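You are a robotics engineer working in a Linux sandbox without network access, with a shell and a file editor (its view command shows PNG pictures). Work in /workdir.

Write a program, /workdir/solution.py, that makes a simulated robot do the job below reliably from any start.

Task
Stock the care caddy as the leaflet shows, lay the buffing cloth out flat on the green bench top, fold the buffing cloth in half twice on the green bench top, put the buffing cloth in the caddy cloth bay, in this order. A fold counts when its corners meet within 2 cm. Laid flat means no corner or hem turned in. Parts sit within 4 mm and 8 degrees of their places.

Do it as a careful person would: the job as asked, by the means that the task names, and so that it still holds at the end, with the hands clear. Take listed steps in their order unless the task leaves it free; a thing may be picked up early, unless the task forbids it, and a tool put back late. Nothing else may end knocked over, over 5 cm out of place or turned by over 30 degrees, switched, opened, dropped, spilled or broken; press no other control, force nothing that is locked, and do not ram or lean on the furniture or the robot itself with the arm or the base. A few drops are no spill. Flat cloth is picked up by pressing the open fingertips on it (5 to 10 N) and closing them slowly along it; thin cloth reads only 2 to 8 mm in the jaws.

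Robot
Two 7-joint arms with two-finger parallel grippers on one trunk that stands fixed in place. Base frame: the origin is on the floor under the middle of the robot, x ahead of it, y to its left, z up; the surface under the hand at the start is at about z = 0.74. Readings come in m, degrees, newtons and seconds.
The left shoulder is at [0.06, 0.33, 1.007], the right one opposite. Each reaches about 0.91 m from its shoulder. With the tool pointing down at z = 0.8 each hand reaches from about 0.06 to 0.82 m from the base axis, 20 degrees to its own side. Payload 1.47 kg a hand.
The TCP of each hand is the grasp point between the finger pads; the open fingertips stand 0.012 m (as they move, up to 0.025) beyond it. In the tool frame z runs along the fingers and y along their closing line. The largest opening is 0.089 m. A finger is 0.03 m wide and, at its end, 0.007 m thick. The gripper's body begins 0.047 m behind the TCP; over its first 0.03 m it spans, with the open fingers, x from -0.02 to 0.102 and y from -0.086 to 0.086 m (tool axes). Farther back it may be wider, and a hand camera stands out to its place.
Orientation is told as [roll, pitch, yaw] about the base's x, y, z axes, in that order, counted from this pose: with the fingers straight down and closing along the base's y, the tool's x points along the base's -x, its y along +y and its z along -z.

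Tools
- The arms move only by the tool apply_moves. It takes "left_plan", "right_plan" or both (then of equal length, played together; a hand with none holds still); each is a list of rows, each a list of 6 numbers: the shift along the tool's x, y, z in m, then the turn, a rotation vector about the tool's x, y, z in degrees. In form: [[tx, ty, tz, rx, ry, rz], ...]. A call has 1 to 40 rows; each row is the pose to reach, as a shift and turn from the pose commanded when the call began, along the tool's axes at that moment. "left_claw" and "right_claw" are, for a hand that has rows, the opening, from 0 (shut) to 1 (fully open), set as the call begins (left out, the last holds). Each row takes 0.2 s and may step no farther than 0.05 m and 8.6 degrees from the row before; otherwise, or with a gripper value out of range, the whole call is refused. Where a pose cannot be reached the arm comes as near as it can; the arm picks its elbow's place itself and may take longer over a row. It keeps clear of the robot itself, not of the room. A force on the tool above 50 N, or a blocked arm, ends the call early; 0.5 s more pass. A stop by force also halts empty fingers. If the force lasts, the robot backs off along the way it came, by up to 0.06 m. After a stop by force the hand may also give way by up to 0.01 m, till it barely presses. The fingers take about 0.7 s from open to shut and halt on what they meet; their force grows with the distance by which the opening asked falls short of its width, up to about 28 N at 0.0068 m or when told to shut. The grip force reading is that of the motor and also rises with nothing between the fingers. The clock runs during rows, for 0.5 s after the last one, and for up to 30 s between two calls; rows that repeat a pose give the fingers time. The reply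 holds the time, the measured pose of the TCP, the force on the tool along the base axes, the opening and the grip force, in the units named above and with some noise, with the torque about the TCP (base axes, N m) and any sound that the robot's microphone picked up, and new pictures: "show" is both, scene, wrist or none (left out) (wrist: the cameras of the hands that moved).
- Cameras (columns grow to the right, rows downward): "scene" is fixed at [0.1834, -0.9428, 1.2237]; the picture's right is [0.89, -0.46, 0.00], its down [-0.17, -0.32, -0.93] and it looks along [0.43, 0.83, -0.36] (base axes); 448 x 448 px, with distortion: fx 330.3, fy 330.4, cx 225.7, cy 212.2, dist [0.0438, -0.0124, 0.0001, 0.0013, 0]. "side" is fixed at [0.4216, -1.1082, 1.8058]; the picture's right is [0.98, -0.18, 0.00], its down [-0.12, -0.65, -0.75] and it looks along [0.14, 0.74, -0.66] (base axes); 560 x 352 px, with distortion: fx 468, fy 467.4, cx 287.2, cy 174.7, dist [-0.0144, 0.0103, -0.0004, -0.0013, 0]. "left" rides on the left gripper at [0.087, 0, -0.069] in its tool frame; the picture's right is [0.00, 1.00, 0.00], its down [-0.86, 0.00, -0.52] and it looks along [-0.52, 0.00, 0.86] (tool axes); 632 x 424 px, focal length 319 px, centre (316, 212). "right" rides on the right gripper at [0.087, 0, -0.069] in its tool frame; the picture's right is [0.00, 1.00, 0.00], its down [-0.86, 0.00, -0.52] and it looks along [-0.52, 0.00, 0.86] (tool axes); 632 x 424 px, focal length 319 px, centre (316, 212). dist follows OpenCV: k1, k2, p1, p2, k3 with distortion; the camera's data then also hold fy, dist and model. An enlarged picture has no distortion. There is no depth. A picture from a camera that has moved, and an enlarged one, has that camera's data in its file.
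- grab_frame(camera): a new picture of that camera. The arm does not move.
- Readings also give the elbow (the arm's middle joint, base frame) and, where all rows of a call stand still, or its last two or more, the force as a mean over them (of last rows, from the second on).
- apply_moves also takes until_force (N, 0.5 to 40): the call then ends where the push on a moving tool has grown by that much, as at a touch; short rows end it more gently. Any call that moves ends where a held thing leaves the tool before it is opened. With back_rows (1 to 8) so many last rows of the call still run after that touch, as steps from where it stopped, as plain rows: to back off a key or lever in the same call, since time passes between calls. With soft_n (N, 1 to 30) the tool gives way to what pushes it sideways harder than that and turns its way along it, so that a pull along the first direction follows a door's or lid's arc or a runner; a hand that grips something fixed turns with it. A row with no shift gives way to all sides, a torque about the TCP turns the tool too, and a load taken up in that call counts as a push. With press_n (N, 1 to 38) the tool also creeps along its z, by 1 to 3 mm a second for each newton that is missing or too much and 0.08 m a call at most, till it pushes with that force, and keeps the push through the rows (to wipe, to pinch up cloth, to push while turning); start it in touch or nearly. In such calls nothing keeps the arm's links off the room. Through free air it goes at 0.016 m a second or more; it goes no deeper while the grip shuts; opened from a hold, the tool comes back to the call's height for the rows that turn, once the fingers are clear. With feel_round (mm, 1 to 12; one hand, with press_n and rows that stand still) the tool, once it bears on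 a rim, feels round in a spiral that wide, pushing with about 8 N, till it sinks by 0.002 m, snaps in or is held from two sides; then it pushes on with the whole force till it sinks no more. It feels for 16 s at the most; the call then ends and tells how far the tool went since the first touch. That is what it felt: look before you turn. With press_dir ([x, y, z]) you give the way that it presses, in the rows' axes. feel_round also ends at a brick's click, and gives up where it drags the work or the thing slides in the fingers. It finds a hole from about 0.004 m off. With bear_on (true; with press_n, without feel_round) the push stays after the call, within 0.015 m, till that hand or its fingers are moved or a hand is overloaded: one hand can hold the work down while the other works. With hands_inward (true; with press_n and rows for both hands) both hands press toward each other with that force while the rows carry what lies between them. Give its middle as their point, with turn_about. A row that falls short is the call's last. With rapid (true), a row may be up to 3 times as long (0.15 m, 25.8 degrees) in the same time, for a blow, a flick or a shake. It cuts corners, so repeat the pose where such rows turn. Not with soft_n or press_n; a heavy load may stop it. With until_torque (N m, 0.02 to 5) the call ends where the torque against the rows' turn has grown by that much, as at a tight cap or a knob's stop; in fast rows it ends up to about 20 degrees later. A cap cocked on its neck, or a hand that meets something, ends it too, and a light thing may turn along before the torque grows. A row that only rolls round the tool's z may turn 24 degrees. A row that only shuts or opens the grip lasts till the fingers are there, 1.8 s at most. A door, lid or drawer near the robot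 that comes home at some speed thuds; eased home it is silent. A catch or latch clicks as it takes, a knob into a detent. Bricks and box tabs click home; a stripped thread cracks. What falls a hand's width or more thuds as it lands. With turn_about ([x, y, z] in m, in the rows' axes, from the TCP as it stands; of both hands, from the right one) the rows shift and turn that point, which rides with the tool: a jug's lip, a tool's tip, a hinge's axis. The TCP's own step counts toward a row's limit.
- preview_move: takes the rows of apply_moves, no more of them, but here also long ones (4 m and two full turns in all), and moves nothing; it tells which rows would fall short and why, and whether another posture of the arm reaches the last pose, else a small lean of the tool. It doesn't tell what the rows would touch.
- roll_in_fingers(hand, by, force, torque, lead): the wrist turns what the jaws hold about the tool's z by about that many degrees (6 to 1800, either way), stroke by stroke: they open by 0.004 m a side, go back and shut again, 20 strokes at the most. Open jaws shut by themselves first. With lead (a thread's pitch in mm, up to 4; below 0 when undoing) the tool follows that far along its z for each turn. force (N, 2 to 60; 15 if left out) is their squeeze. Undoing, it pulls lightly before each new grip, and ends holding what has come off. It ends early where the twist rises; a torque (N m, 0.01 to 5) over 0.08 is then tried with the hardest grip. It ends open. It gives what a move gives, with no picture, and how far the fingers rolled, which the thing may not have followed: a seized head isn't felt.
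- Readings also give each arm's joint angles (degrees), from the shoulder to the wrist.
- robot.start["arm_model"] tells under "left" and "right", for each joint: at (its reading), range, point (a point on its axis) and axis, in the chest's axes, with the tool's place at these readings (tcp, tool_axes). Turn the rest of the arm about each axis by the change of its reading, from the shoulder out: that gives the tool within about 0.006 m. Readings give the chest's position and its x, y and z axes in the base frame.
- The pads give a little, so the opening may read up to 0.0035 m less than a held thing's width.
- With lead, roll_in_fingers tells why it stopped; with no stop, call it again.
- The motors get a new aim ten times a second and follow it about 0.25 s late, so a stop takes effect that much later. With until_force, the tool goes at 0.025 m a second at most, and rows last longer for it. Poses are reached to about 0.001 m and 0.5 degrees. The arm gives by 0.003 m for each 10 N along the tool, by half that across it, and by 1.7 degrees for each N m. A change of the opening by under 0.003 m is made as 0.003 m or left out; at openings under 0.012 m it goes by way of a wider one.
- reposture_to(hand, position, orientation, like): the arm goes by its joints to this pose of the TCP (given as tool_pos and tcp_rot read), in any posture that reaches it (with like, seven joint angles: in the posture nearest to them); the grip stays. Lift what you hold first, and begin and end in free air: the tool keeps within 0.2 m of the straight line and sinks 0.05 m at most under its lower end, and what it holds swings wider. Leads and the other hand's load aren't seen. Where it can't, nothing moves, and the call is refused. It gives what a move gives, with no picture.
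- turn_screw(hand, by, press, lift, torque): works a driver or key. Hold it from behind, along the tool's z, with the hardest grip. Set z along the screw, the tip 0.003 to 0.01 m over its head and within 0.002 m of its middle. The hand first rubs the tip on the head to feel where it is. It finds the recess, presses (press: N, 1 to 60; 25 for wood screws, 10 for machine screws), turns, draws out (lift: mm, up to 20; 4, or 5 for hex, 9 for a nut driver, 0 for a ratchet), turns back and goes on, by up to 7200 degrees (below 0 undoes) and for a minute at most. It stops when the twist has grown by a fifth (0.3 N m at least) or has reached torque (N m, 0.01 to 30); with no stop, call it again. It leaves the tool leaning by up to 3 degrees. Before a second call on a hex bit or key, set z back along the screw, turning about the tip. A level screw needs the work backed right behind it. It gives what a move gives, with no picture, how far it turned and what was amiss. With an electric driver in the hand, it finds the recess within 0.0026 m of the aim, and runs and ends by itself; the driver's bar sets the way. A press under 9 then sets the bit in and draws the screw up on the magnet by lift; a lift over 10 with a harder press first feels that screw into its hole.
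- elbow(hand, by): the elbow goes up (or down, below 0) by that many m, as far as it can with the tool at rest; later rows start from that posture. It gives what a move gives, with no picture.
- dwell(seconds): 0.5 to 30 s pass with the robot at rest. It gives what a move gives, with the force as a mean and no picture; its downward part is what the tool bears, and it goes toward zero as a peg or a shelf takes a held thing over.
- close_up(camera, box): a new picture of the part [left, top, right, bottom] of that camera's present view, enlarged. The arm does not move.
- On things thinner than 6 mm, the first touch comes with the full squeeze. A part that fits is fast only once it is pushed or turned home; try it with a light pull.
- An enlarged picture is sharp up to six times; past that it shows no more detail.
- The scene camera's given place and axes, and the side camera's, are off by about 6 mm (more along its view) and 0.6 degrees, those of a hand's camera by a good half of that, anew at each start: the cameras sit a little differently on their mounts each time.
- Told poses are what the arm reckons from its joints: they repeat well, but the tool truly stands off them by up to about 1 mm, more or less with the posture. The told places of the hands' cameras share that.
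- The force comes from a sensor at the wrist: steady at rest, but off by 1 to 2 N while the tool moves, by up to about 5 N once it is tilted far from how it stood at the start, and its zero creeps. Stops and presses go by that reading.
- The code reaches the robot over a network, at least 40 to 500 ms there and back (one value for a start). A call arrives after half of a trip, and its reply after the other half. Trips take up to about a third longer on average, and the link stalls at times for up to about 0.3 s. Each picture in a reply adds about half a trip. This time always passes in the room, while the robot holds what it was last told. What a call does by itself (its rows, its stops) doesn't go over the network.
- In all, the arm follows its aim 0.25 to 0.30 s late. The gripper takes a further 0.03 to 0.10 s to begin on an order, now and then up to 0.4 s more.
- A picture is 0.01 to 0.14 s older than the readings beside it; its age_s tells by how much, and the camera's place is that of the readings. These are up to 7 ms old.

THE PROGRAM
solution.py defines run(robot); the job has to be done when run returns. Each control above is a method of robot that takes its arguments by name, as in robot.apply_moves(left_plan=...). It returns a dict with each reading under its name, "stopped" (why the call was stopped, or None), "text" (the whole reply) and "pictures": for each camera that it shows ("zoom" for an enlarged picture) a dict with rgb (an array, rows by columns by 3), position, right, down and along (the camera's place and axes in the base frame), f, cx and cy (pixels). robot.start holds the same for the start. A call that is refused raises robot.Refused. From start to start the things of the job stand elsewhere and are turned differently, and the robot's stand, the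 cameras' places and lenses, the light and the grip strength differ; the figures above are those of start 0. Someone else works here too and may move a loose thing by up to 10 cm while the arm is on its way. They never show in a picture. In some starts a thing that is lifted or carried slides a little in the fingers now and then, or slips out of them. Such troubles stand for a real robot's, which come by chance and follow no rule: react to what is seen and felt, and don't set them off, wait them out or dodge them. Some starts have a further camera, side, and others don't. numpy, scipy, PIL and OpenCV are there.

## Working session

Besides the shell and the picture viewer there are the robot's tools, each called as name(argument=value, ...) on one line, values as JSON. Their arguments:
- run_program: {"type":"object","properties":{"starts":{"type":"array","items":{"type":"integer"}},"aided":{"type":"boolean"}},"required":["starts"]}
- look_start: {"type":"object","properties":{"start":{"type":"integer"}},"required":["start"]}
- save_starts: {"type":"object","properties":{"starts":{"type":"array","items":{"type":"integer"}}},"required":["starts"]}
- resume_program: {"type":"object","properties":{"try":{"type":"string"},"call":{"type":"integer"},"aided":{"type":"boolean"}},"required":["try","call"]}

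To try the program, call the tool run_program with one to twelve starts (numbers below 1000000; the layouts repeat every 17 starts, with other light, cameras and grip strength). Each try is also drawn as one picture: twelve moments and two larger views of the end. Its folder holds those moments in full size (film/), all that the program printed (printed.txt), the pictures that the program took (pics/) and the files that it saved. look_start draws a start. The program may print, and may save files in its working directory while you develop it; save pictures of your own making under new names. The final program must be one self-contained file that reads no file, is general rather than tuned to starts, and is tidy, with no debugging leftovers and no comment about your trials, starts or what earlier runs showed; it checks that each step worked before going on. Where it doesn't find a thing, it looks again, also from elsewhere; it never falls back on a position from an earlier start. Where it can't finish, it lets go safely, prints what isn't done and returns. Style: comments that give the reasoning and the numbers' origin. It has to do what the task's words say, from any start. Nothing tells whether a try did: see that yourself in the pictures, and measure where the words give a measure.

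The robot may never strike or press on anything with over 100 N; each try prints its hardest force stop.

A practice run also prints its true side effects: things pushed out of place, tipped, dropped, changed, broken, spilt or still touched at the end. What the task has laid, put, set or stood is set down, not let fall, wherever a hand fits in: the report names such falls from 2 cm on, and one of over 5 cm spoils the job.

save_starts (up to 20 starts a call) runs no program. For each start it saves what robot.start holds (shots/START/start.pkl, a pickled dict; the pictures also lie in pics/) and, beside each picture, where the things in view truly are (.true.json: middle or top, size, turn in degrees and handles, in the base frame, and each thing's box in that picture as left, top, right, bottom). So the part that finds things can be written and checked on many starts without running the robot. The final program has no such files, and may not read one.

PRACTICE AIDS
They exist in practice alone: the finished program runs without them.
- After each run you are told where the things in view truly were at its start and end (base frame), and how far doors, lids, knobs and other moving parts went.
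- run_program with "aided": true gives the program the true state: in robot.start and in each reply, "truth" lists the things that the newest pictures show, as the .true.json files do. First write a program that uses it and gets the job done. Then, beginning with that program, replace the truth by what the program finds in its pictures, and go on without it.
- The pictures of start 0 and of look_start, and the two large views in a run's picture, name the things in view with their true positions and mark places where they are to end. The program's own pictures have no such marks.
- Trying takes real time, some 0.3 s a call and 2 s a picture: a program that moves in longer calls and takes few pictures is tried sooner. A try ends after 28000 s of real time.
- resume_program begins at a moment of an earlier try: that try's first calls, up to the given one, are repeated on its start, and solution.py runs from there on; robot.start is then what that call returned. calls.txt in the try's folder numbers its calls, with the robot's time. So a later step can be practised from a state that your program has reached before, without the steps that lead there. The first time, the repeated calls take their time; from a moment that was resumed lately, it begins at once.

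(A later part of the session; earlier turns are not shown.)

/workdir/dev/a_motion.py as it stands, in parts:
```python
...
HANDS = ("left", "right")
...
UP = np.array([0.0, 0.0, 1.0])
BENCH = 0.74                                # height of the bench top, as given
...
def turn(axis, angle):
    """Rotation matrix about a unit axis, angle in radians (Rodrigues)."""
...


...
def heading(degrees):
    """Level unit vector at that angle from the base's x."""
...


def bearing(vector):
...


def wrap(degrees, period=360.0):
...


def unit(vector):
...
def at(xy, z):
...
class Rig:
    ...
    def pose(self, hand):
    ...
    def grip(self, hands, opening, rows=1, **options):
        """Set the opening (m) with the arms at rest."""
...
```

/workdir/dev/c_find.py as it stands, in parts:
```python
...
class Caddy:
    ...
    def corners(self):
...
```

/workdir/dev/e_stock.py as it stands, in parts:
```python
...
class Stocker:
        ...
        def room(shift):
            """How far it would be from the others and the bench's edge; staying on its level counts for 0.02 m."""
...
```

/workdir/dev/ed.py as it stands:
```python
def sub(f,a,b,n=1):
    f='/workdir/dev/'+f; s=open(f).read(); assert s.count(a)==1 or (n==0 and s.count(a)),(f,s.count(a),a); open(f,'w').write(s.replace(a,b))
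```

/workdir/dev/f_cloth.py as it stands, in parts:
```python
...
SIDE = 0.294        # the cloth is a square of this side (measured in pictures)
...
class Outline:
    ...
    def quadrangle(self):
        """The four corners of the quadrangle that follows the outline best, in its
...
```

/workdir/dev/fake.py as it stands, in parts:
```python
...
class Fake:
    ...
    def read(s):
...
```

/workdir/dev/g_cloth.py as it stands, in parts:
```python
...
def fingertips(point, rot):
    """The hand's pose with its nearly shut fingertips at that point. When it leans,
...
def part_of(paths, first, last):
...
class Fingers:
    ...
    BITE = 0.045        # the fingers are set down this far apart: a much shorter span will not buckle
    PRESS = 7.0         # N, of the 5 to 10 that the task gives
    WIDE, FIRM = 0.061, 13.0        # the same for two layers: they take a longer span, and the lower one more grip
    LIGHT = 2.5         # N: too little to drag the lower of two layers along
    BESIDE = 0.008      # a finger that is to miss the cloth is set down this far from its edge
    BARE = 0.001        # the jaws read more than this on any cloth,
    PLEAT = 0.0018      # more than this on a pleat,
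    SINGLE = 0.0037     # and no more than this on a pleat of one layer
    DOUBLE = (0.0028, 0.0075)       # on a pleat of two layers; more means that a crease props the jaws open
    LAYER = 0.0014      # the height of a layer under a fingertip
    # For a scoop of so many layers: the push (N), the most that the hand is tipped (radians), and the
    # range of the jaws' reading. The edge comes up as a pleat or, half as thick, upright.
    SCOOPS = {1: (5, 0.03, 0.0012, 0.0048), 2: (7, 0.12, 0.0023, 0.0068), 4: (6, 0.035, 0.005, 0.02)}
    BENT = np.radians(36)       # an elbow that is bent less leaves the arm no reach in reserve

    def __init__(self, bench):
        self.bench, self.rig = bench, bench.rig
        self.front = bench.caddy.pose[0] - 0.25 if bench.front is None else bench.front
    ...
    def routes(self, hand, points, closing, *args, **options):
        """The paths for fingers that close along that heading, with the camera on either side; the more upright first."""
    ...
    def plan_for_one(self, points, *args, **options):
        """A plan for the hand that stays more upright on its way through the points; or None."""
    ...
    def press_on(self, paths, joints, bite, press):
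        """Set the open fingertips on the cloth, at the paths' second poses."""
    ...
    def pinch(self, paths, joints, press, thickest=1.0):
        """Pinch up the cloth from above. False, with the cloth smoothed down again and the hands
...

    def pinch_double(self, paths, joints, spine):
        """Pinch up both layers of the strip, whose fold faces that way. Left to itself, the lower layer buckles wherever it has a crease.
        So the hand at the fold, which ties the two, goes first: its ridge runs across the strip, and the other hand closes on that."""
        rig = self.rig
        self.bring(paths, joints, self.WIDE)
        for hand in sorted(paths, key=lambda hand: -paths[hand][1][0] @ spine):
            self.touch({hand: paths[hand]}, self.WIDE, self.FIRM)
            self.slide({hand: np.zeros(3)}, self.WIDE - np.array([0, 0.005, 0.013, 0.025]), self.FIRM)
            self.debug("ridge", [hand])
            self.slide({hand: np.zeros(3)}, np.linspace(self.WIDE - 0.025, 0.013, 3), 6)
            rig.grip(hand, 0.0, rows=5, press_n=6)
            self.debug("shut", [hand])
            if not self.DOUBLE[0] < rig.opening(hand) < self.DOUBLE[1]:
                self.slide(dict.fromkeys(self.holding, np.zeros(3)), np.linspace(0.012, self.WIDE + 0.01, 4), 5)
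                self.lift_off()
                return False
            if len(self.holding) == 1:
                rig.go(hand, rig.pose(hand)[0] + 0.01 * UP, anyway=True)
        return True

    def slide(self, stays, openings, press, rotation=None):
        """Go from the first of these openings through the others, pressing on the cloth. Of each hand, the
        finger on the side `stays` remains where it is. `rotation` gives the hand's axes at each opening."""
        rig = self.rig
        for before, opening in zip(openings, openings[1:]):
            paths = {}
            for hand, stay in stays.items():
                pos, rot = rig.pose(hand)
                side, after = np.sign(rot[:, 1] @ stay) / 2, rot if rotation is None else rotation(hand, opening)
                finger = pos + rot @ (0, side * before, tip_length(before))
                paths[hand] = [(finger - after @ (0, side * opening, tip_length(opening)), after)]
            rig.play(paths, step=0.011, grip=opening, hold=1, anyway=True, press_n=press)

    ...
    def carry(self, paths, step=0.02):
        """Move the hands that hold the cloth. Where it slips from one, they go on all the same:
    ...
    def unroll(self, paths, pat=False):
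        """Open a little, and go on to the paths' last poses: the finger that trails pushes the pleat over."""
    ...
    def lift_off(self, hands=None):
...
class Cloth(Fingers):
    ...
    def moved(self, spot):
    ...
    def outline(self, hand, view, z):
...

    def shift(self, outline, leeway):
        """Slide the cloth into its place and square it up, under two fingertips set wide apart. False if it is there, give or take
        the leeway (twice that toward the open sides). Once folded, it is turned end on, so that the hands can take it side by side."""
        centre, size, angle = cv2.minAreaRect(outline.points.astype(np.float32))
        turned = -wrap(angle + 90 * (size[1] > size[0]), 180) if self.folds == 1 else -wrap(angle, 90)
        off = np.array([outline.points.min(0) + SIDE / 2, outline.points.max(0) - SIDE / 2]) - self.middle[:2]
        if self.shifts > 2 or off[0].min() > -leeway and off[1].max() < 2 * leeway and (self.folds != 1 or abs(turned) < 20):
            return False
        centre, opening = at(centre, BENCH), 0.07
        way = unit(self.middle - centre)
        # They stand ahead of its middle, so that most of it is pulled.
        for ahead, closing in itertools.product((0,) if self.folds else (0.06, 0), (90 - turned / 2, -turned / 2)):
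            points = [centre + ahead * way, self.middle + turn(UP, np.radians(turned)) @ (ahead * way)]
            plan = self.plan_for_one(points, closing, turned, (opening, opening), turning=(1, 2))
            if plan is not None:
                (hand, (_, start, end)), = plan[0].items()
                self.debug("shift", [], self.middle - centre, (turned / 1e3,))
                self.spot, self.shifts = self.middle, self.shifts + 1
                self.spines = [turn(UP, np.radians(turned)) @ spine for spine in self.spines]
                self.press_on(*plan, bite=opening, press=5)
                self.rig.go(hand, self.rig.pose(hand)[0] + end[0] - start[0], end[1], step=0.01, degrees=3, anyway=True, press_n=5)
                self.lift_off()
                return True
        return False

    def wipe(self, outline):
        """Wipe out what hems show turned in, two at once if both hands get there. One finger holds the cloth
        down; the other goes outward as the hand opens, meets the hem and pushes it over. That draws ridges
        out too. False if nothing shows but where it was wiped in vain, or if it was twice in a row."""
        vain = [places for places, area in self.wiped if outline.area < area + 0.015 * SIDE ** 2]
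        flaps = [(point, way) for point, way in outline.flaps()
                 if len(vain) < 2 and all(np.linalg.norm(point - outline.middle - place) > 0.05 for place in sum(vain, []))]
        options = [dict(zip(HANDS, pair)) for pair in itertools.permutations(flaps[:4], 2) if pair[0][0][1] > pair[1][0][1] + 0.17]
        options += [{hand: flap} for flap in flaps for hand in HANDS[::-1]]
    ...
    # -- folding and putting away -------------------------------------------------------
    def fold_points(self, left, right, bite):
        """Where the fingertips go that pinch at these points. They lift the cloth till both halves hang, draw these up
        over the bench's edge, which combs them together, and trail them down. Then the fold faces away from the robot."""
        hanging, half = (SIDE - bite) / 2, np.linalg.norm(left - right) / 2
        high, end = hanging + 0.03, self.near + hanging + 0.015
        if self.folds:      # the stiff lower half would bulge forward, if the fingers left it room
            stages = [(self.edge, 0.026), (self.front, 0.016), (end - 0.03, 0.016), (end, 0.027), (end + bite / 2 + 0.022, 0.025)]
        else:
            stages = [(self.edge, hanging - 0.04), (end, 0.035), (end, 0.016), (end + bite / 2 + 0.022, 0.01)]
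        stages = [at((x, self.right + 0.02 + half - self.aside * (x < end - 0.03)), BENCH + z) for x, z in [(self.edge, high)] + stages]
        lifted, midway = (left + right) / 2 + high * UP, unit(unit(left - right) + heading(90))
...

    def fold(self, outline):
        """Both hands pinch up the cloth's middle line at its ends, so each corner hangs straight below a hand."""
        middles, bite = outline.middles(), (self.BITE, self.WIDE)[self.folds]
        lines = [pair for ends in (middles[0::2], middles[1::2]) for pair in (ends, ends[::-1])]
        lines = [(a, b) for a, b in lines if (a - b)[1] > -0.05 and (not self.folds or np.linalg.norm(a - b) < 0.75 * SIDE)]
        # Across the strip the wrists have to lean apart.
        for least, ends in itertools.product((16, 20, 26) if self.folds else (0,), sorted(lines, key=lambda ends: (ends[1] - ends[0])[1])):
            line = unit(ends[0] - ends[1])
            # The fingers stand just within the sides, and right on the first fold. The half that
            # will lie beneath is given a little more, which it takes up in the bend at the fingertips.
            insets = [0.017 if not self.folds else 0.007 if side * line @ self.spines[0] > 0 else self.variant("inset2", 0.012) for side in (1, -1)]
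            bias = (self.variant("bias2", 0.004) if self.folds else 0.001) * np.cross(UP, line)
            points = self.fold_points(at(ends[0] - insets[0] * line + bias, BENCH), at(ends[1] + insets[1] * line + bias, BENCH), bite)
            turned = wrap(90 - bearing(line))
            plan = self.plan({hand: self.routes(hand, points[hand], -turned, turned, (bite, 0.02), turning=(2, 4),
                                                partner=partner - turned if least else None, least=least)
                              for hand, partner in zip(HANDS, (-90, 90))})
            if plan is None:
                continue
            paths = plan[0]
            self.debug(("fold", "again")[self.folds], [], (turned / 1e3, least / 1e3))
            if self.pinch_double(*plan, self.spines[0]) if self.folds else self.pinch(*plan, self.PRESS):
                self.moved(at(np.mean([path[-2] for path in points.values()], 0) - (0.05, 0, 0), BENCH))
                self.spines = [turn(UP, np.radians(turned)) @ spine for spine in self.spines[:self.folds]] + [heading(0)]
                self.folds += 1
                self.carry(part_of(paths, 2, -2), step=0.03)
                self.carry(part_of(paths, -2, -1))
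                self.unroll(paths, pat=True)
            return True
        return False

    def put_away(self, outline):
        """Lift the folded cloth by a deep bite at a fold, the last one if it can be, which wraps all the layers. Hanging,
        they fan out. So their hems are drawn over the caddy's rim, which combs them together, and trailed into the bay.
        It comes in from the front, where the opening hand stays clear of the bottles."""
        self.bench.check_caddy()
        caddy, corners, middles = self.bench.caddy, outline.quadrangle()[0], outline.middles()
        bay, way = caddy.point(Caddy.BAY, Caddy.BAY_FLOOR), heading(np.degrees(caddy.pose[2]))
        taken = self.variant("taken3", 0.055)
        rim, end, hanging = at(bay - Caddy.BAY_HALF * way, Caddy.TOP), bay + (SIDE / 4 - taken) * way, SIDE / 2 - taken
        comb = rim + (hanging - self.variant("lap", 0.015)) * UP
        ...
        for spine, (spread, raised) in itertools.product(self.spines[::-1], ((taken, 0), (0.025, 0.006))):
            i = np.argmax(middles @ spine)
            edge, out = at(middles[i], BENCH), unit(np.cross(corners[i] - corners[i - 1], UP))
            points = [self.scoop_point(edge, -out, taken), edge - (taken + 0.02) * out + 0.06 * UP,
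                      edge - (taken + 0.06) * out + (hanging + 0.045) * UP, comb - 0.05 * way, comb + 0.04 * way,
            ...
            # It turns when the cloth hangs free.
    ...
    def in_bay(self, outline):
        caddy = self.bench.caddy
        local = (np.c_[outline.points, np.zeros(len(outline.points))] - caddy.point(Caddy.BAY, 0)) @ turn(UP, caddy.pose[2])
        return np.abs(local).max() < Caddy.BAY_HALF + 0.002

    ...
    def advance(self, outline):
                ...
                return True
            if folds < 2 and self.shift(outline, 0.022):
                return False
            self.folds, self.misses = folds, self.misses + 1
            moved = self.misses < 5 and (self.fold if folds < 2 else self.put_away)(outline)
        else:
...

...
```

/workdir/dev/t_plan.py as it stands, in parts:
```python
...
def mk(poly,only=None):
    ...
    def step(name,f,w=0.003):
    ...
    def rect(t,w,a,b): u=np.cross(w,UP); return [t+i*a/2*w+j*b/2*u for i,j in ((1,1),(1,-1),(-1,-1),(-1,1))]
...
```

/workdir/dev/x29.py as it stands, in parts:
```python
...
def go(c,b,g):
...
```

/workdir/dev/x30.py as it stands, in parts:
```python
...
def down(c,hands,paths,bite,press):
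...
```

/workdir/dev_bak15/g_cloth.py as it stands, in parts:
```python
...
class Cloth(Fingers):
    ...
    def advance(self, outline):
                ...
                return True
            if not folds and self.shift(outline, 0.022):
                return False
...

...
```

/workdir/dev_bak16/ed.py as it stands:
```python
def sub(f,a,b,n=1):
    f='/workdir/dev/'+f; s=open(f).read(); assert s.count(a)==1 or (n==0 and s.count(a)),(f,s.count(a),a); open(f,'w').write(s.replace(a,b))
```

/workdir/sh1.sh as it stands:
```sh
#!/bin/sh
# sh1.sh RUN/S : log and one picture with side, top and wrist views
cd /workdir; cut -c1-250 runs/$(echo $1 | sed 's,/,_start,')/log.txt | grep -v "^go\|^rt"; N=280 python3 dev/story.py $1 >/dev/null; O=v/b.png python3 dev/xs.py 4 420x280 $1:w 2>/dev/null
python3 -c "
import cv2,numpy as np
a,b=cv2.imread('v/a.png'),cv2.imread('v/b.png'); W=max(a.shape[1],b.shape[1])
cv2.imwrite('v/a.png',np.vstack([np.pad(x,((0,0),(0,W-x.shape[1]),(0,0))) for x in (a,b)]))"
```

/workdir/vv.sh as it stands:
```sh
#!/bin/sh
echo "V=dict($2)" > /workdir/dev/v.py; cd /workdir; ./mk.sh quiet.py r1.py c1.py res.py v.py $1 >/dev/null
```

View /workdir/v/a.png

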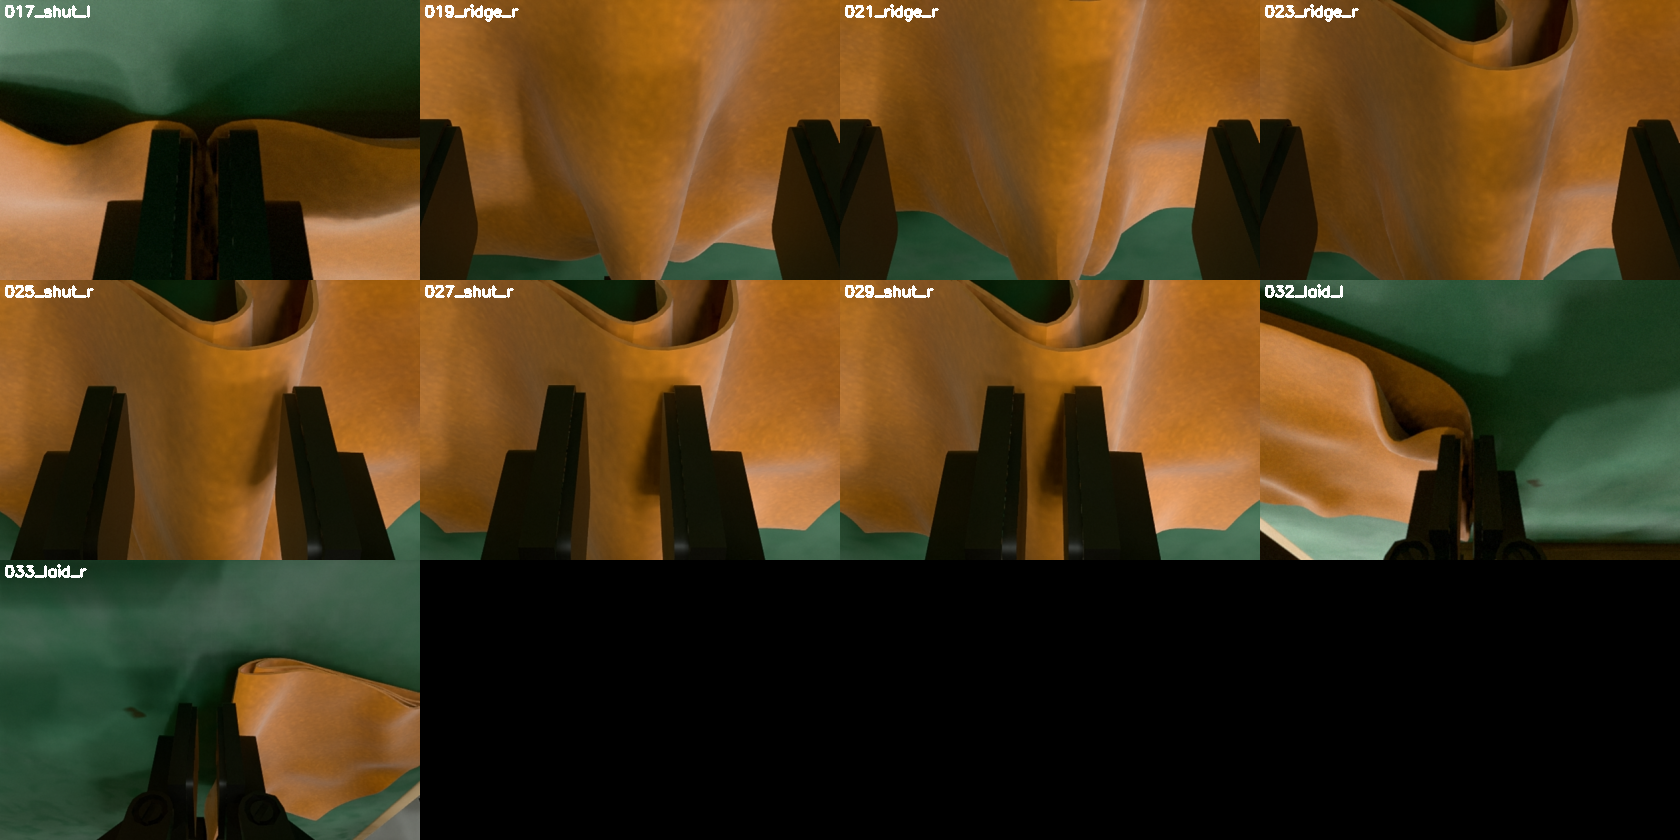

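```bash
cd /workdir/dev; python3 - <<'E'
s=open('g_cloth.py').read()
a=s.index('    def pinch_double('); b=s.index('    def slide(')
s=s[:a]+'''    def pinch_double(self, paths, joints):
        """Pinch up both layers at a fold. It is pressed hard till it has buckled. False, with the hand clear, if it has not."""
        (hand,), still = paths, np.zeros(3)
        self.press_on(paths, joints, self.WIDE, self.FIRM)
        self.slide({hand: still}, self.WIDE - np.array([0, 0.005, 0.013, 0.025]), self.FIRM)
        self.debug("ridge", [hand])
        self.slide({hand: still}, np.linspace(self.WIDE - 0.025, 0.013, 3), 6)
        self.rig.grip(hand, 0.0, rows=5, press_n=6)
        self.debug("shut", [hand])
        if self.rig.opening(hand) > self.DOUBLE:
            return True
        self.slide({hand: still}, np.linspace(0.012, self.WIDE + 0.01, 4), 5)
        self.lift_off()
        return False

'''+s[b:]
s=s.replace('''    DOUBLE = (0.0028, 0.0075)       # on a pleat of two layers; more means that a crease props the jaws open
''','''    DOUBLE = 0.0028     # and more than this on a pleat of two
''')
a=s.index('    def fold_points('); b=s.index('    def put_away(')
s=s[:a]+'''    def fold(self, outline):
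        """Both hands pinch up the cloth's middle line at its ends, so each corner hangs straight below a hand. They draw the
        halves up over the bench's edge, which combs them together, and trail them down. Then the fold faces away from the robot."""
        hanging, middles = self.HANGING / 2, outline.middles()
        high, end = hanging + 0.03, self.near + hanging + 0.015
        stages = [(self.edge, high), (self.edge, hanging - 0.04), (end, 0.035), (end, 0.016), (end + 0.045, 0.01)]
        lines = [pair for ends in (middles[0::2], middles[1::2]) for pair in (ends, ends[::-1])]
        for left, right in sorted(((a, b) for a, b in lines if (a - b)[1] > -0.05), key=lambda ends: (ends[1] - ends[0])[1]):
            line, half = unit(left - right), np.linalg.norm(left - right) / 2 - 0.017       # the fingers stand just within the sides
            # The half that will lie beneath is given a little more, which it takes up in the bend at the fingertips.
            centre, turned = at((left + right) / 2 + 0.001 * np.cross(UP, line), BENCH), wrap(90 - bearing(line))
            course = [at((x, self.right + 0.02 + half - self.aside * (x < end)), BENCH + z) for x, z in stages]
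            course = [centre, centre + high * UP, (centre + high * UP + course[0]) / 2] + course
            across = [line, line, unit(line + heading(90))] + [heading(90)] * len(stages)
            plan = self.plan({hand: self.routes(hand, [point + side * way for point, way in zip(course, across)], -turned, turned, turning=(2, 4))
                              for hand, side in zip(HANDS, (half, -half))})
            if plan is not None:
                self.debug("fold", [], (turned / 1e3,))
                if self.pinch(*plan, self.PRESS):
                    self.spines = [heading(0)]
                    self.lay_fold(plan[0], course[-2])
                return True
        return False

    def fold_again(self, outline):
        """One hand pinches up the strip at the middle of its fold, where the two layers are tied, and lays it as in `fold`.
        Their own weight nests them. A second hand at the open side would squeeze the inner one out."""
        edge, out = outline.side(self.spines[0])
        hanging = (SIDE - self.WIDE) / 2
        high, end = hanging + self.variant("high2", 0.03), self.near + hanging + 0.035
        # The fingers keep low over the edge: the stiff lower half would bulge forward, if they left it room.
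        stages = [(self.edge, high), (self.edge, 0.026), (self.front, 0.016), (end - 0.03, 0.016), (end, 0.027), (end + 0.053, 0.025)]
        lean = self.variant("lean2", 16)
        for side in sorted((90, -90), key=lambda side: abs(wrap(side - bearing(out)))):
            turned = wrap(side - bearing(out))
            # The hand leans outward, so that the fingertips bear on the fold with their corners.
            point = at(edge - (0.007 if lean else 0.011) * out + self.variant("bias2", 0.001) * heading(180 - turned), BENCH)
            course = [at((x, self.right + 0.1 + 0.06 * heading(side)[1] - self.aside * (x < end - 0.03)), BENCH + z) for x, z in stages]
            plan = self.plan_for_one([point, point + high * UP, (point + high * UP + course[0]) / 2] + course, -turned, turned,
                                     (self.WIDE, 0.02), partner=bearing(-out) if lean else None, least=lean, turning=(2, 4))
            if plan is not None:
                self.debug("again", [], (turned / 1e3, side / 1e3))
                if self.pinch_double(*plan):
                    self.spines = [heading(side), heading(0)]
                    self.lay_fold(plan[0], course[-2] - 0.04 * heading(side))
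                return True
        return False

    def lay_fold(self, paths, landing):
        self.folds += 1
        self.moved(at(landing - (0.05, 0, 0), BENCH))
        self.carry(part_of(paths, 2, -2), step=0.03)
        self.carry(part_of(paths, -2, -1))
        self.unroll(paths, pat=True)

'''+s[b:]
s=s.replace('''        caddy, corners, middles = self.bench.caddy, outline.quadrangle()[0], outline.middles()
''','''        caddy = self.bench.caddy
''')
s=s.replace('''            i = np.argmax(middles @ spine)
            edge, out = at(middles[i], BENCH), unit(np.cross(corners[i] - corners[i - 1], UP))
''','''            edge, out = outline.side(spine)
''')
s=s.replace("(self.fold if folds < 2 else self.put_away)(outline)","(self.fold, self.fold_again, self.put_away)[folds](outline)")
s=s.replace("if folds < 2 and self.shift(outline, 0.022):","if not folds and self.shift(outline, 0.022):")
a=s.index('    def shift('); b=s.index('    def wipe(')
s=s[:a]+'''    def shift(self, outline, leeway):
        """Slide the cloth into its place and square it up, under two fingertips set
        wide apart. False if it is there, give or take the leeway (twice that toward the open sides)."""
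        centre, _, angle = cv2.minAreaRect(outline.points.astype(np.float32))
        off = np.array([outline.points.min(0) + SIDE / 2, outline.points.max(0) - SIDE / 2]) - self.middle[:2]
        if self.shifts > 2 or off[0].min() > -leeway and off[1].max() < 2 * leeway:
            return False
        centre, turned, opening = at(centre, BENCH), -wrap(angle, 90), 0.07
        way = unit(self.middle - centre)
        # They stand ahead of its middle, so that most of it is pulled.
        for ahead, closing in itertools.product((0.06, 0), (90 - turned / 2, -turned / 2)):
            points = [centre + ahead * way, self.middle + turn(UP, np.radians(turned)) @ (ahead * way)]
            plan = self.plan_for_one(points, closing, turned, (opening, opening), turning=(1, 2))
            if plan is not None:
                (hand, (_, start, end)), = plan[0].items()
                self.debug("shift", [], self.middle - centre, (turned / 1e3,))
                self.spot, self.shifts = self.middle, self.shifts + 1
                self.press_on(*plan, bite=opening, press=5)
                self.rig.go(hand, self.rig.pose(hand)[0] + end[0] - start[0], end[1], step=0.01, degrees=3, anyway=True, press_n=5)
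                self.lift_off()
                return True
        return False

'''+s[b:]
open('g_cloth.py','w').write(s)
E
cat f_cloth.py; cat t_plan.py
```

```text
# ---------------------------------------------------------------------------
# The cloth as seen from above
# ---------------------------------------------------------------------------
SIDE = 0.294        # the cloth is a square of this side (measured in pictures)


def cross2(a, b):
    return a[..., 0] * b[..., 1] - a[..., 1] * b[..., 0]


class Tip:
    """A point that sticks out of the outline. `inward` halves its angle, and
    `merit` is near 1 for one of the cloth's own corners that lies flat and alone."""

    def __init__(self, point, inward, angle, merit):
        self.point, self.inward, self.angle, self.merit = point, inward, angle, merit


class Outline:
    """The cloth's outline on the level z: `points` run round it 1 mm apart, counter-clockwise."""

    CELL = 0.001

    def __init__(self, view, pixels, mask, z):
        self.view, self.pixels, self.z = view, pixels, z
        self.sight = cv2.erode(mask, np.ones((5, 5)), borderValue=0)
        rim = max(cv2.findContours(pixels, cv2.RETR_EXTERNAL, cv2.CHAIN_APPROX_NONE)[0], key=len)[:, 0]
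        self.whole = view.sample(self.sight, rim).min() > 0.5
        points = ndimage.gaussian_filter1d(view.onto(rim, z)[:, :2], 1.0, axis=0, mode="wrap")
        self.area = cross2(points, np.roll(points, -1, 0)).sum() / 2
        points, self.area = points[::1 if self.area > 0 else -1], abs(self.area)
        closed = np.vstack([points, points[:1]])
        run = np.r_[0, np.cumsum(np.linalg.norm(np.diff(closed, axis=0), axis=1))]
        steps = np.arange(0, run[-1], self.CELL)
        self.points = np.stack([np.interp(steps, run, closed[:, i]) for i in (0, 1)], 1)
        self.middle = at((self.points.min(0) + self.points.max(0)) / 2, z)
        moments = cv2.moments(self.points.astype(np.float32) * 1000)
        self.centre = np.array([moments["m10"] / moments["m00"] / 1000, moments["m01"] / moments["m00"] / 1000, z])

    @staticmethod
    def orange(view):
        return (view.hue > 14) & (view.hue < 40) & (view.saturation > 0.52)

    @staticmethod
    def paint(view, mask, wood):
        """The cloth's pixels, or None. Its rounded edges shine pale, so the orange is grown by a little
        into whatever is redder than green. The caddy's `wood` has the same hue, but not half the colour."""
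        red, green, blue = cv2.split(view.smooth)
        orange = Outline.orange(view) & (mask > 0.5)
        pure = orange & (view.saturation > 0.8) & (red - blue > 0.9)
        if not pure.any():
            return None
        colour = (red - blue) / np.median((red - blue)[pure])
        orange &= (colour > 0.2) & (~wood | ((view.saturation > 0.7) & (colour > 0.55)))
        orange = cv2.morphologyEx(orange.astype(np.uint8), cv2.MORPH_OPEN, np.ones((3, 3)))
        reach = 2 * int(view.f / 110) + 1
        pixels = orange | (cv2.dilate(orange, np.ones((reach, reach))) & (red > 1.1 * green) & (colour > 0.1) & (mask > 0.5) & ~wood)
        pixels = cv2.morphologyEx(pixels, cv2.MORPH_CLOSE, np.ones((reach, reach)))     # over the shade in a crease
        count, labels, stats, _ = cv2.connectedComponentsWithStats(pixels)
        if count < 2 or stats[1:, cv2.CC_STAT_AREA].max() < (view.f / 15) ** 2:
            return None
        return ndimage.binary_fill_holes(labels == 1 + np.argmax(stats[1:, cv2.CC_STAT_AREA])).astype(np.uint8)

    def covers(self, points):
        return self.view.sample(self.pixels.astype(np.float32), self.view.project(points))

    def bite(self, point, closing, opening):
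        """The place nearest to the point where fingers that close along that heading
        stand wholly on the cloth (they are 7 mm thick and 30 mm wide); or None."""
        along, across = (opening / 2 + 0.011) * heading(closing), heading(closing + 90)
        probes = np.array([a * along + b * across for a, b in
                           ((1, 0.005), (1, -0.005), (-1, 0.005), (-1, -0.005), (0, 0.015), (0, -0.015))])
        places = at(point, self.z) + level_grid((-0.07, -0.07), (0.07, 0.07), 0.0015, 0).reshape(-1, 3)
        places = places[self.covers(places[:, None] + probes).min(1) > 0.5]
        return places[np.argmin(np.linalg.norm(places - point, axis=1))] if len(places) else None

    def creased(self, point, radius=0.018):
        """The share of the cloth round this point that is a hem or crease lying over other cloth. There
        the brightness changes by over 3 % in a millimetre; on smooth cloth by half that at most."""
        patch = self.view.project(point + level_grid((-radius,) * 2, (radius,) * 2, 0.0005, 0))
        bright = cv2.GaussianBlur(self.view.sample(self.view.log, patch)[..., :2].mean(2), (0, 0), 1.4)
        inner = cv2.erode(self.view.sample(self.pixels, patch), cv2.getStructuringElement(cv2.MORPH_ELLIPSE, (13, 13)))
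        return ((np.hypot(*np.gradient(bright)) > 0.015) * inner).sum() / max(inner.sum(), 400)

    def seams(self):
        """The points (0.7 mm apart) where a hem or a ridge shows within the outline. A hem is a line of 1 to 2 mm
        that is a few per cent darker or paler; summed over 20 mm, it stands well out of the grain."""
        cell = 0.0007
        grid = level_grid(self.points.min(0), self.points.max(0), cell, self.z)
        pixels = self.view.project(grid)
        inside = self.view.sample(self.pixels * self.sight, pixels) > 0.99
        depth = cv2.distanceTransform(np.pad(inside, 1).astype(np.uint8), cv2.DIST_L2, 3)[1:-1, 1:-1] * cell
        bright = self.view.sample(self.view.log, pixels)[..., :2].mean(2)
        inner = (depth > 0.003).astype(np.float32)
        fine, coarse = (cv2.GaussianBlur(bright * inner, (0, 0), s) / (cv2.GaussianBlur(inner, (0, 0), s) + 1e-6) for s in (1, 3))
        normals = np.array([heading(angle) for angle in range(0, 180, 12)])
        offsets, lines = np.indices((31, 31)).transpose(1, 2, 0) - 15, []
        for normal in normals[:, :2]:
            kernel = np.exp(-(offsets @ normal) ** 2 / 1.2 - cross2(offsets, normal) ** 2 / 128)
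            lines.append(np.abs(cv2.filter2D((fine - coarse) * inner, -1, kernel / kernel.sum())))
        strength = np.max(lines, 0) * (depth > 0.006)
        grain = np.median(strength[depth > 0.006])
        labels, count = ndimage.label(strength > 2.1 * grain, np.ones((3, 3)))
        found = np.r_[False, ndimage.maximum(strength, labels, np.arange(1, count + 1)) > 3.2 * grain][labels]
        return grid[found]

    def flaps(self):
        """Where a hem may lie turned in, the likeliest first: near each corner and the middle of each side, a point
        0.018 m within the seams there (room for two fingertips), and the heading outward across them."""
        seams, flaps = self.seams(), []
        corners = np.c_[cv2.boxPoints(cv2.minAreaRect(self.points.astype(np.float32))), np.full(4, self.z)]
        for site, radius in [(c, 0.1) for c in corners] + [(m, 0.075) for m in (corners + np.roll(corners, 1, 0)) / 2]:
            near = seams[np.linalg.norm(seams - site, axis=1) < radius]
            if len(near) > 200:
                middle = near.mean(0)
                along, way = np.linalg.svd(near - middle, full_matrices=False)[2][:2]
                way *= np.sign(way @ (middle - self.centre))
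                lane = near[np.abs((near - middle) @ along) < 0.018] - middle
                if len(lane):
                    flaps.append((len(near) * radius ** 3, middle + (np.percentile(lane @ way, 3) - 0.018) * way, bearing(way)))
        return [flap for _, *flap in sorted(flaps, key=lambda f: -f[0])]

    def tips(self):
        """Every bulge of the outline. An own corner has straight hems that meet sharply at a
        right angle, and no crease close by; where a fold ends, the outline is rounded."""
        points, count = self.points, len(self.points)
        back, ahead = np.roll(points, 9, 0) - points, np.roll(points, -9, 0) - points
        angles = np.degrees(np.arctan2(cross2(ahead, back), (ahead * back).sum(1))) % 360
        sharpest = (angles == ndimage.minimum_filter1d(angles, 17, mode="wrap")) & (angles < 152)
        tips = []
        clear = self.view.sample(self.sight, self.view.project(np.c_[points, np.full(count, self.z)])) > 0.99
        for i in np.flatnonzero(sharpest & ndimage.minimum_filter1d(clear, 21, mode="wrap")):
            ways, feet, bends = [], [], []
            for sense in (1, -1):
                hem = points[(i + sense * np.arange(3, 20)) % count]
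                _, spread, axes = np.linalg.svd(hem - hem.mean(0))
                ways.append(axes[0] * np.sign(axes[0] @ (hem[-1] - hem[0])))
                feet.append(hem.mean(0))
                bends.append(spread[1] / np.sqrt(len(hem)))
            angle = np.degrees(np.arctan2(cross2(*ways), ways[0] @ ways[1])) % 360
            inward = at(turn(UP, np.radians(angle / 2))[:2, :2] @ ways[0], 0)
            meet = feet[0] + ways[0] * cross2(feet[1] - feet[0], ways[1]) / max(cross2(*ways), 0.2)
            blunt = np.linalg.norm(points - meet, axis=1).min()
            creased = self.creased(at(points[i], self.z) + 0.018 * inward)
            merit = np.exp(-((angle - 90) / 25) ** 2 - (max(blunt - 0.0012, 0) / 0.0015) ** 2
                           - (max(bends) / 0.0008) ** 2 - (creased / 0.15) ** 2)
            tip = Tip(at(meet if blunt < 0.003 else points[i], self.z), inward, angle, merit)
            tip.info = blunt, max(bends), creased
            tips.append(tip)
        return tips

    def middles(self):
        """The middles of the quadrangle's sides; each lies before the corner of the same number."""
        corners = self.quadrangle()[0]
        return (corners + np.roll(corners, 1, 0)) / 2

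    def quadrangle(self):
        """The four corners of the quadrangle that follows the outline best, in its
        order, and how far from it the outline strays at most."""
        hull = cv2.convexHull(self.points.astype(np.float32))
        corners = cv2.boxPoints(cv2.minAreaRect(hull)).astype(float)
        corners = corners[::1 if cross2(corners[1] - corners[0], corners[2] - corners[1]) > 0 else -1]
        for _ in range(3):
            ways = np.array([unit(b - a) for a, b in zip(corners, np.roll(corners, -1, 0))])
            nearest = np.argmin(np.abs(cross2(ways, self.points[:, None] - corners)), 1)
            if np.bincount(nearest, minlength=4).min() < 20:
                return np.c_[corners, np.full(4, self.z)], 1.0
            lines = [cv2.fitLine(self.points[nearest == k].astype(np.float32) * 1000, cv2.DIST_HUBER, 0, 0.01, 0.01)[:, 0]
                     for k in range(4)]
            corners = np.array([a[2:] + a[:2] * cross2(b[2:] - a[2:], b[:2]) / cross2(a[:2], b[:2])
                                for a, b in zip(np.roll(lines, 1, 0), lines)], float) / 1000
        ways = np.array([unit(b - a) for a, b in zip(corners, np.roll(corners, -1, 0))])
        stray = np.abs(cross2(ways, self.points[:, None] - corners)).min(1).max()
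        missing = np.linalg.norm(self.points[:, None] - corners, axis=2).min(0).max()
        return np.c_[corners, np.full(4, self.z)], max(stray, missing)
import os
exec(open('/workdir/dev/fake.py').read())
VAR=eval(os.environ.get("VAR","{'left':2}")); Cloth.variant=lambda s,k,d:VAR.get(k,d)
def dbg(s,tag,hands,*a):
    if tag in('chose','fold','away','wipe','again','trail','join','shift'): print(' ',tag,*[(np.array(x)*1e3).round().astype(int).tolist() for x in (a if tag=='wipe' else a[-1:])],end='')
    if tag=='stretched': print(' span%.2f'%(s.rig.pose('left')[0][1]-s.rig.pose('right')[0][1]),end='')
    if tag in('shut','scoop','laid','trailed'): print('  ',*[f"{h[0]}:yaw{bearing(-s.rig.pose(h)[1][:,0])%360:.0f} ln{np.degrees(np.arccos(-s.rig.pose(h)[1][2,2])):.0f} sw{np.degrees(Chain.swivel(s.rig.chain[h].forward(s.rig.joints()[h])[2])):.0f}" for h in hands],end='')
Cloth.debug=dbg
def mk(poly,only=None):
    c=np.mean(poly,0); R=attitude(180); v=View(dict(rgb=np.full((600,600,3),100,np.uint8),f=500,cx=300,cy=300,position=at(c,1.24),right=[0,-1,0],down=[-1,0,0],along=[0,0,-1]))
    px=np.zeros((600,600),np.uint8); cv2.fillPoly(px,[v.project(np.array([at(p,BENCH) for p in poly])).round().astype(np.int32)],1)
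    o=Outline(v,px,v.free,BENCH+0.002); T=o.tips()
    if only is not None:
        T=[t for t in T if min(np.linalg.norm(t.point-poly[i]) for i in only)<0.02]
        for t in T: t.merit=0.9
    o.tips=lambda:T; return o
Bench.recheck_caddy=lambda s,v:True; hand_view0=hand_view
def hand_view(rig,hand,reply=None): return hand_view0(rig,hand,reply) if reply else hand_view0(rig,hand,rig.robot.start)
W=os.environ.get('W','dlwf')
for n in map(int,sys.argv[1:]):
    r,b,g=setup(n); c=Cloth(b); print('\nstart',n,round(c.front,3),round(c.right,3),b.leaflet,end='')
    def look():
        h=c.hover(c.spot); P=g.pose(h); print(' view',h[0],(P[0]+P[1]@CAMERA_AT-c.spot)[:2].round(2),end='')
    def step(name,f,w=0.003):
        t=time.time(); t1=r.t; k=r.rep; print('\n ',name,end=''); r.least=w
        try: look(); x=f()
        except Failed as e: import traceback; print(' FAILED',e,[f.name for f in traceback.extract_tb(e.__traceback__)][2:],end=''); c.holding=[]
        else: print(' ->',x,end='')
        print(f' cpu{time.time()-t:.1f} sim{r.t-t1:.0f} rep{r.rep-k}',end='')
    h=at(r.T['buffing cloth']['centre'],BENCH); m=c.middle; S=SIDE/2
    H=[h+(0.03,0.12,0),h+(-0.06,0.02,0),h+(-0.02,-0.1,0),h+(0.06,-0.02,0)]
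    if 'd' in W:
        for k,sd in ((0,1),(1,-1),(2,1),(3,-1),('bay',1)):
            bay=b.caddy.point(Caddy.BAY,BENCH)
            step('draw',lambda:c.draw_out(mk(H,[k]) if k!='bay' else mk([bay+0.07*np.array(v) for v in ((1,1,0),(1,-1,0),(-1,-1,0),(-1,1,0))],[2])))
            if not c.holding: continue
            hd=at(c.fingertip('left'),BENCH); u=c.way; t=hd-0.35*u; v=np.cross(UP,u)*sd; B=hd-0.2*u+0.07*v; t=t+(k==2)*0.07*u+0.02*v
            D=[hd,B,t,t+0.15*u-0.05*v]
            step('tail',lambda:c.take_second(mk(D,[2])))
            if c.holding==['right']:
                p=at(c.fingertip('right'),BENCH); A=p+((-0.2,0.17,0),(-0.25,0.09,0))[k==2]
                step('apex',lambda:c.take_second(mk([p+(0.02,-0.03,0),p+(0.02,0.35,0),A],[2])))
            print(' holding',c.holding,end=''); c.set_down()
    C=[m+(-S,S,0),m+(-S,-S,0),m+(S,-S,0),m+(S,S,0)]
    for nm,only in (('near',(0,1)),('far',(2,3)))*('l' in W): step(nm,lambda:c.lay_out(mk(C,only)))
    def rect(t,w,a,b): u=np.cross(w,UP); return [t+i*a/2*w+j*b/2*u for i,j in ((1,1),(1,-1),(-1,-1),(-1,1))]
    def wp(fl):
        o=mk(C); o.flaps=lambda:fl; c.wiped=[]; return c.wipe(o)
    def sh(o): c.shifts=0; return c.shift(o,0.022)
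    if 's' in W:
        for d,a in (((-0.07,0,0),0),((0.08,0.04,0),10),((0,-0.04,0),-20),((0.05,0.1,0),30)): step('shift',lambda:sh(mk(rect(m+d,heading(a),SIDE,SIDE))))
    if 'w' in W:
        step('wipefar',lambda:wp([(m+(S-0.08,s*(S-0.04),0),0) for s in (1,-1)]))
        step('wipenear',lambda:wp([(m+(-S+0.06,s*(S-0.04),0),180) for s in (1,-1)]))
        for i in range(4): step('wipec%d'%i,lambda:wp([(m+0.72*(C[i]-m),bearing(C[i]-m))]))
    if 'f' in W:
      for a in eval(os.environ.get('A','[0]')):
        w=heading(a); c.folds=0; step('fold1',lambda:c.fold(mk(rect(m+(float(os.environ.get('DX',0)),0,0),w,SIDE,SIDE))))
        if c.folds==1: step('turn',lambda:c.shift(mk(rect(c.spot,heading(a/2),S,SIDE)),0.022)); step('fold2',lambda:c.fold(mk(rect(m,heading(90+a),S,SIDE))),0.006)
        if c.folds==2: step('bay',lambda:c.put_away(mk(rect(c.spot,w,S,S))),0.01)
```

```bash
cd /workdir/dev; python3 - <<'E'
exec(open('/workdir/dev/ed.py').read())
sub('f_cloth.py','''    def quadrangle(self):''','''    def side(self, way):
        """The middle of the quadrangle's side that faces that way, and its outward normal."""
        corners, middles = self.quadrangle()[0], self.middles()
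        i = np.argmax(middles @ way)
        return at(middles[i], BENCH), unit(np.cross(corners[i] - corners[i - 1], UP))

    def quadrangle(self):''')
sub('t_plan.py',"step('turn',lambda:c.shift(mk(rect(c.spot,heading(a/2),S,SIDE)),0.022)); step('fold2',lambda:c.fold(mk(rect(m,heading(90+a),S,SIDE))),0.006)","step('fold2',lambda:c.fold_again(mk(rect(c.spot,heading(a/2),S,SIDE))),0.006)")
E
cd ..; W=f python3 dev/t_plan.py 7 10 12 15 0 | cut -c1-200
```

```text
start 7 0.278 0.114 [ 0.745 -0.06  -0.007]
  fold1 view r [-0.06 -0.11]  fold [0]   l:yaw270 ln0 sw-39 r:yaw270 ln0 sw-0   l:yaw270 ln0 sw-28 r:yaw270 ln0 sw-1 -> True cpu1.3 sim29 rep1
  fold2 view r [ 0.02 -0.07]  again [90, 90]   l:yaw180 ln16 sw-34   l:yaw270 ln16 sw-49 -> True cpu1.4 sim47 rep4
  bay view r [ 0.03 -0.08]  away [0, 0]   r:yaw270 ln2 sw-1   r:yaw270 ln0 sw5 -> True cpu1.1 sim45 rep2
start 10 0.428 0.014 [ 0.885 -0.14   0.232]
  fold1 view r [-0.06 -0.03]  fold [0]   l:yaw270 ln0 sw-53 r:yaw270 ln0 sw-0   l:yaw270 ln0 sw-50 r:yaw270 ln0 sw-0 -> True cpu1.0 sim30 rep1
  fold2 view r [0.02 0.01]  again [90, 90]   l:yaw180 ln16 sw-43   l:yaw270 ln16 sw-47 -> True cpu1.3 sim46 rep3
  bay view r [0.02 0.01]  away [0, 0]   r:yaw270 ln10 sw-6   r:yaw270 ln0 sw3 -> True cpu2.6 sim44 rep1
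start 12 0.278 0.214 [0.72  0.064 0.314]
  fold1 view r [-0.06 -0.19]  fold [0]   l:yaw270 ln0 sw-35 r:yaw270 ln0 sw0   l:yaw270 ln0 sw-28 r:yaw270 ln0 sw-0 -> True cpu2.6 sim31 rep2
  fold2 view r [ 0.02 -0.15]  again [90, 90]   l:yaw180 ln16 sw-34   l:yaw270 ln16 sw-54 -> True cpu2.3 sim47 rep4
  bay view r [ 0.02 -0.15]  away [9, 0]   l:yaw270 ln2 sw-23   l:yaw270 ln0 sw-48 -> True cpu2.4 sim54 rep5
start 15 0.228 0.064 [0.654 0.028 0.105]
  fold1 view r [ 0.02 -0.07]  fold [0]   l:yaw270 ln0 sw-44 r:yaw270 ln0 sw0   l:yaw270 ln0 sw-37 r:yaw270 ln0 sw-1 -> True cpu1.1 sim30 rep1
  fold2 view r [ 0.02 -0.07]  again [90, 90]   l:yaw180 ln16 sw-34   l:yaw270 ln16 sw-56 -> True cpu1.2 sim47 rep4
  bay view r [ 0.03 -0.08]  away [0, 0]   r:yaw270 ln2 sw-1   r:yaw270 ln0 sw5 -> True cpu1.0 sim45 rep2
start 0 0.278 0.014 [ 0.762 -0.12   0.247]
  fold1 view r [ 0.03 -0.08]  fold [0]   l:yaw270 ln0 sw-41 r:yaw270 ln0 sw-0   l:yaw270 ln0 sw-39 r:yaw270 ln0 sw-1 -> True cpu1.1 sim32 rep2
  fold2 view r [ 0.03 -0.08]  again [90, 90]   l:yaw180 ln16 sw-41   l:yaw270 ln16 sw-60 -> True cpu1.3 sim46 rep3
  bay view r [ 0.03 -0.08]  away [0, 0]   r:yaw270 ln2 sw-4   r:yaw270 ln0 sw3 -> True cpu1.0 sim45 rep2
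```

```bash
cd /workdir; python3 dev/mkres.py 103/75@243=go 107/75@257=go; ./vv.sh "x29.py c2.py" "truth=30,steps=2,n=2,folds=1,spine=0,wrist=('shut','laid'),snap=('laid',)"
```

```text
[(430.2, 'go'), (453.2, 'go')]
```

resume_program(try="103_start75", call=243, aided=true)

```text
start 75: the program ran to its end; ended at 559 s after 97 calls; force stops 0; side effects: none; picture: runs/116_start75/film.png
truly, at the start (base frame, m): guitar polish bottle middle [0.365, -0.163, 0.796], turned -120.0 degrees; lemon oil bottle middle [0.333, -0.273, 0.789], turned 77.0 degrees; fret paste tin middle [0.32, 0.146, 0.753], turned -50.0 degrees; string cleaner stick middle [0.285, -0.28, 0.78], turned -107.0 degrees; fret eraser middle [0.343, -0.029, 0.754], turned 161.0 degrees; dusting brush middle [0.342, 0.026, 0.79], turned -79.0 degrees; buffing cloth middle [0.458, 0.246, 0.763], its own corners [[0.409, 0.25, 0.741], [0.428, 0.142, 0.741], [0.392, 0.236, 0.796], [0.547, 0.356, 0.741]], 23% lying open; green bench top top [0.678, 0.135, 0.74], turned 90.0 degrees; caddy cloth bay top [0.532, -0.036, 0.746], turned 90.0 degrees; care caddy middle [0.532, -0.102, 0.757], turned -90.0 degrees; care kit leaflet middle [0.841, -0.05, 0.873], turned -89.0 degrees
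truly, at the end (base frame, m): guitar polish bottle middle [0.598, -0.23, 0.804], turned -121.0 degrees; lemon oil bottle middle [0.598, -0.162, 0.797], turned 136.0 degrees; fret paste tin middle [0.531, -0.231, 0.775], turned 43.0 degrees; string cleaner stick middle [0.536, -0.161, 0.788], turned 173.0 degrees; fret eraser middle [0.467, -0.229, 0.774], turned 90.0 degrees; dusting brush middle [0.473, -0.16, 0.798], turned -80.0 degrees; buffing cloth middle [0.529, -0.033, 0.751], its own corners [[0.462, -0.104, 0.747], [0.464, -0.107, 0.747], [0.464, -0.105, 0.75], [0.465, -0.101, 0.755]], 25% lying open; green bench top top [0.678, 0.135, 0.74], turned 90.0 degrees; caddy cloth bay top [0.532, -0.036, 0.746], turned 90.0 degrees; care caddy middle [0.532, -0.102, 0.757], turned -90.0 degrees
```

```bash
cd /workdir; ./sh1.sh 116/75
```

```text
{'truth': 30, 'steps': 2, 'n': 2, 'folds': 1, 'spine': 0, 'wrist': ('shut', 'laid'), 'snap': ('laid',)}
#4 t=433 LOOK folds=1 open=0.51 whole=True bay=0 neat=1 sides [148, 299, 148, 295] stray 6 mid [400, 260] truth [[329, 113, 746], [332, 108, 741], [329, 403, 741], [329, 406, 749]] 0.5 0.755 apart 9
#7 t=440 again [89, 90]
#15 t=454 ridge l[456, 260, 739] yaw181 ln16 sw-29 F[0.5, -0.4, 10.7] w37.6
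#18 t=464 shut l[458, 260, 745] yaw181 ln16 sw-28 F[0.0, -0.3, 5.2] w4.2
    tc [[354, 119, 746], [357, 115, 741], [358, 398, 741], [359, 401, 749]]
   0 [[376, 239, 741], [379, 236, 741], [412, 296, 741], [403, 311, 741]] [([454.0, 261.0, 887.0], 0.0042)]
   1 [[304, 195, 742], [306, 198, 741], [288, 240, 741], [268, 245, 745]] [([338.0, 261.0, 892.0], 0.0042)]
   2 [[270, 217, 742], [251, 217, 735], [239, 213, 737], [229, 187, 747]] [([224.0, 263.0, 895.0], 0.0042)]
   3 [[267, 213, 622], [241, 217, 613], [229, 211, 616], [231, 197, 624]] [([224.0, 264.0, 775.0], 0.0042)]
   4 [[282, 184, 615], [265, 195, 607], [256, 195, 610], [254, 181, 619]] [([279.0, 263.0, 763.0], 0.0042)]
   5 [[292, 181, 741], [283, 192, 741], [285, 191, 744], [289, 181, 747]] [([433.0, 263.0, 761.0], 0.0042)]
   0 [[323, 183, 741], [315, 194, 741], [317, 193, 744], [321, 183, 747]] [([462.0, 264.0, 770.0], 0.0042)]
#35 t=479 laid l[462, 264, 770] yaw270 ln16 sw-50 F[0.0, 0.0, 0.1] w4.2
    tc [[323, 183, 741], [315, 194, 741], [317, 193, 744], [321, 183, 747]]
#47 t=496 LOOK folds=2 open=0.26 whole=True bay=0 neat=1 sides [149, 158, 145, 144] stray 8 mid [413, 226] truth [[323, 183, 741], [315, 194, 741], [317, 193, 744], [322, 183, 747]] 0.26 0.755 apart 14
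#57 t=513 felt [31, 32]
   stacked True
#60 t=517 away [484, 197, 740] [0, -19]
#72 t=534 scoop r[433, 217, 743] yaw250 ln2 sw-4 F[1.4, -0.9, 5.8] w8.0
   0 [[324, 176, 741], [315, 186, 741], [316, 186, 744], [331, 176, 745]] [([410.0, 222.0, 794.0], 0.0076)]
   1 [[363, 167, 772], [344, 175, 775], [334, 176, 782], [330, 188, 786]] [([376.0, 235.0, 878.0], 0.0076)]
   2 [[387, -102, 743], [372, -101, 747], [362, -103, 755], [355, -94, 760]] [([390.0, -36.0, 851.0], 0.0076)]
   3 [[423, -103, 764], [423, -105, 768], [422, -104, 771], [422, -97, 775]] [([479.0, -35.0, 852.0], 0.0076)]
   4 [[463, -104, 747], [465, -107, 748], [465, -105, 750], [464, -99, 753]] [([515.0, -37.0, 830.0], 0.0076)]
   5 [[462, -104, 747], [465, -107, 747], [465, -105, 750], [466, -101, 755]] [([537.0, -35.0, 792.0], 0.0076)]
   6 [[462, -104, 747], [464, -107, 747], [464, -105, 750], [465, -101, 755]] [([552.0, -36.0, 759.0], 0.0076)]
#86 t=548 laid r[552, -36, 759] yaw270 ln0 sw1 F[0.9, 0.4, 3.4] w7.6
    tc [[462, -104, 747], [464, -107, 747], [464, -105, 750], [465, -101, 755]]
#97 t=559 LOOK folds=2 open=0.23 whole=True bay=1 neat=1 sides [138, 149, 137, 146] stray 6 mid [530, -31] truth [[462, -104, 747], [464, -107, 747], [464, -105, 750], [465, -101, 755]] 0.25 0.773 apart 10
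```

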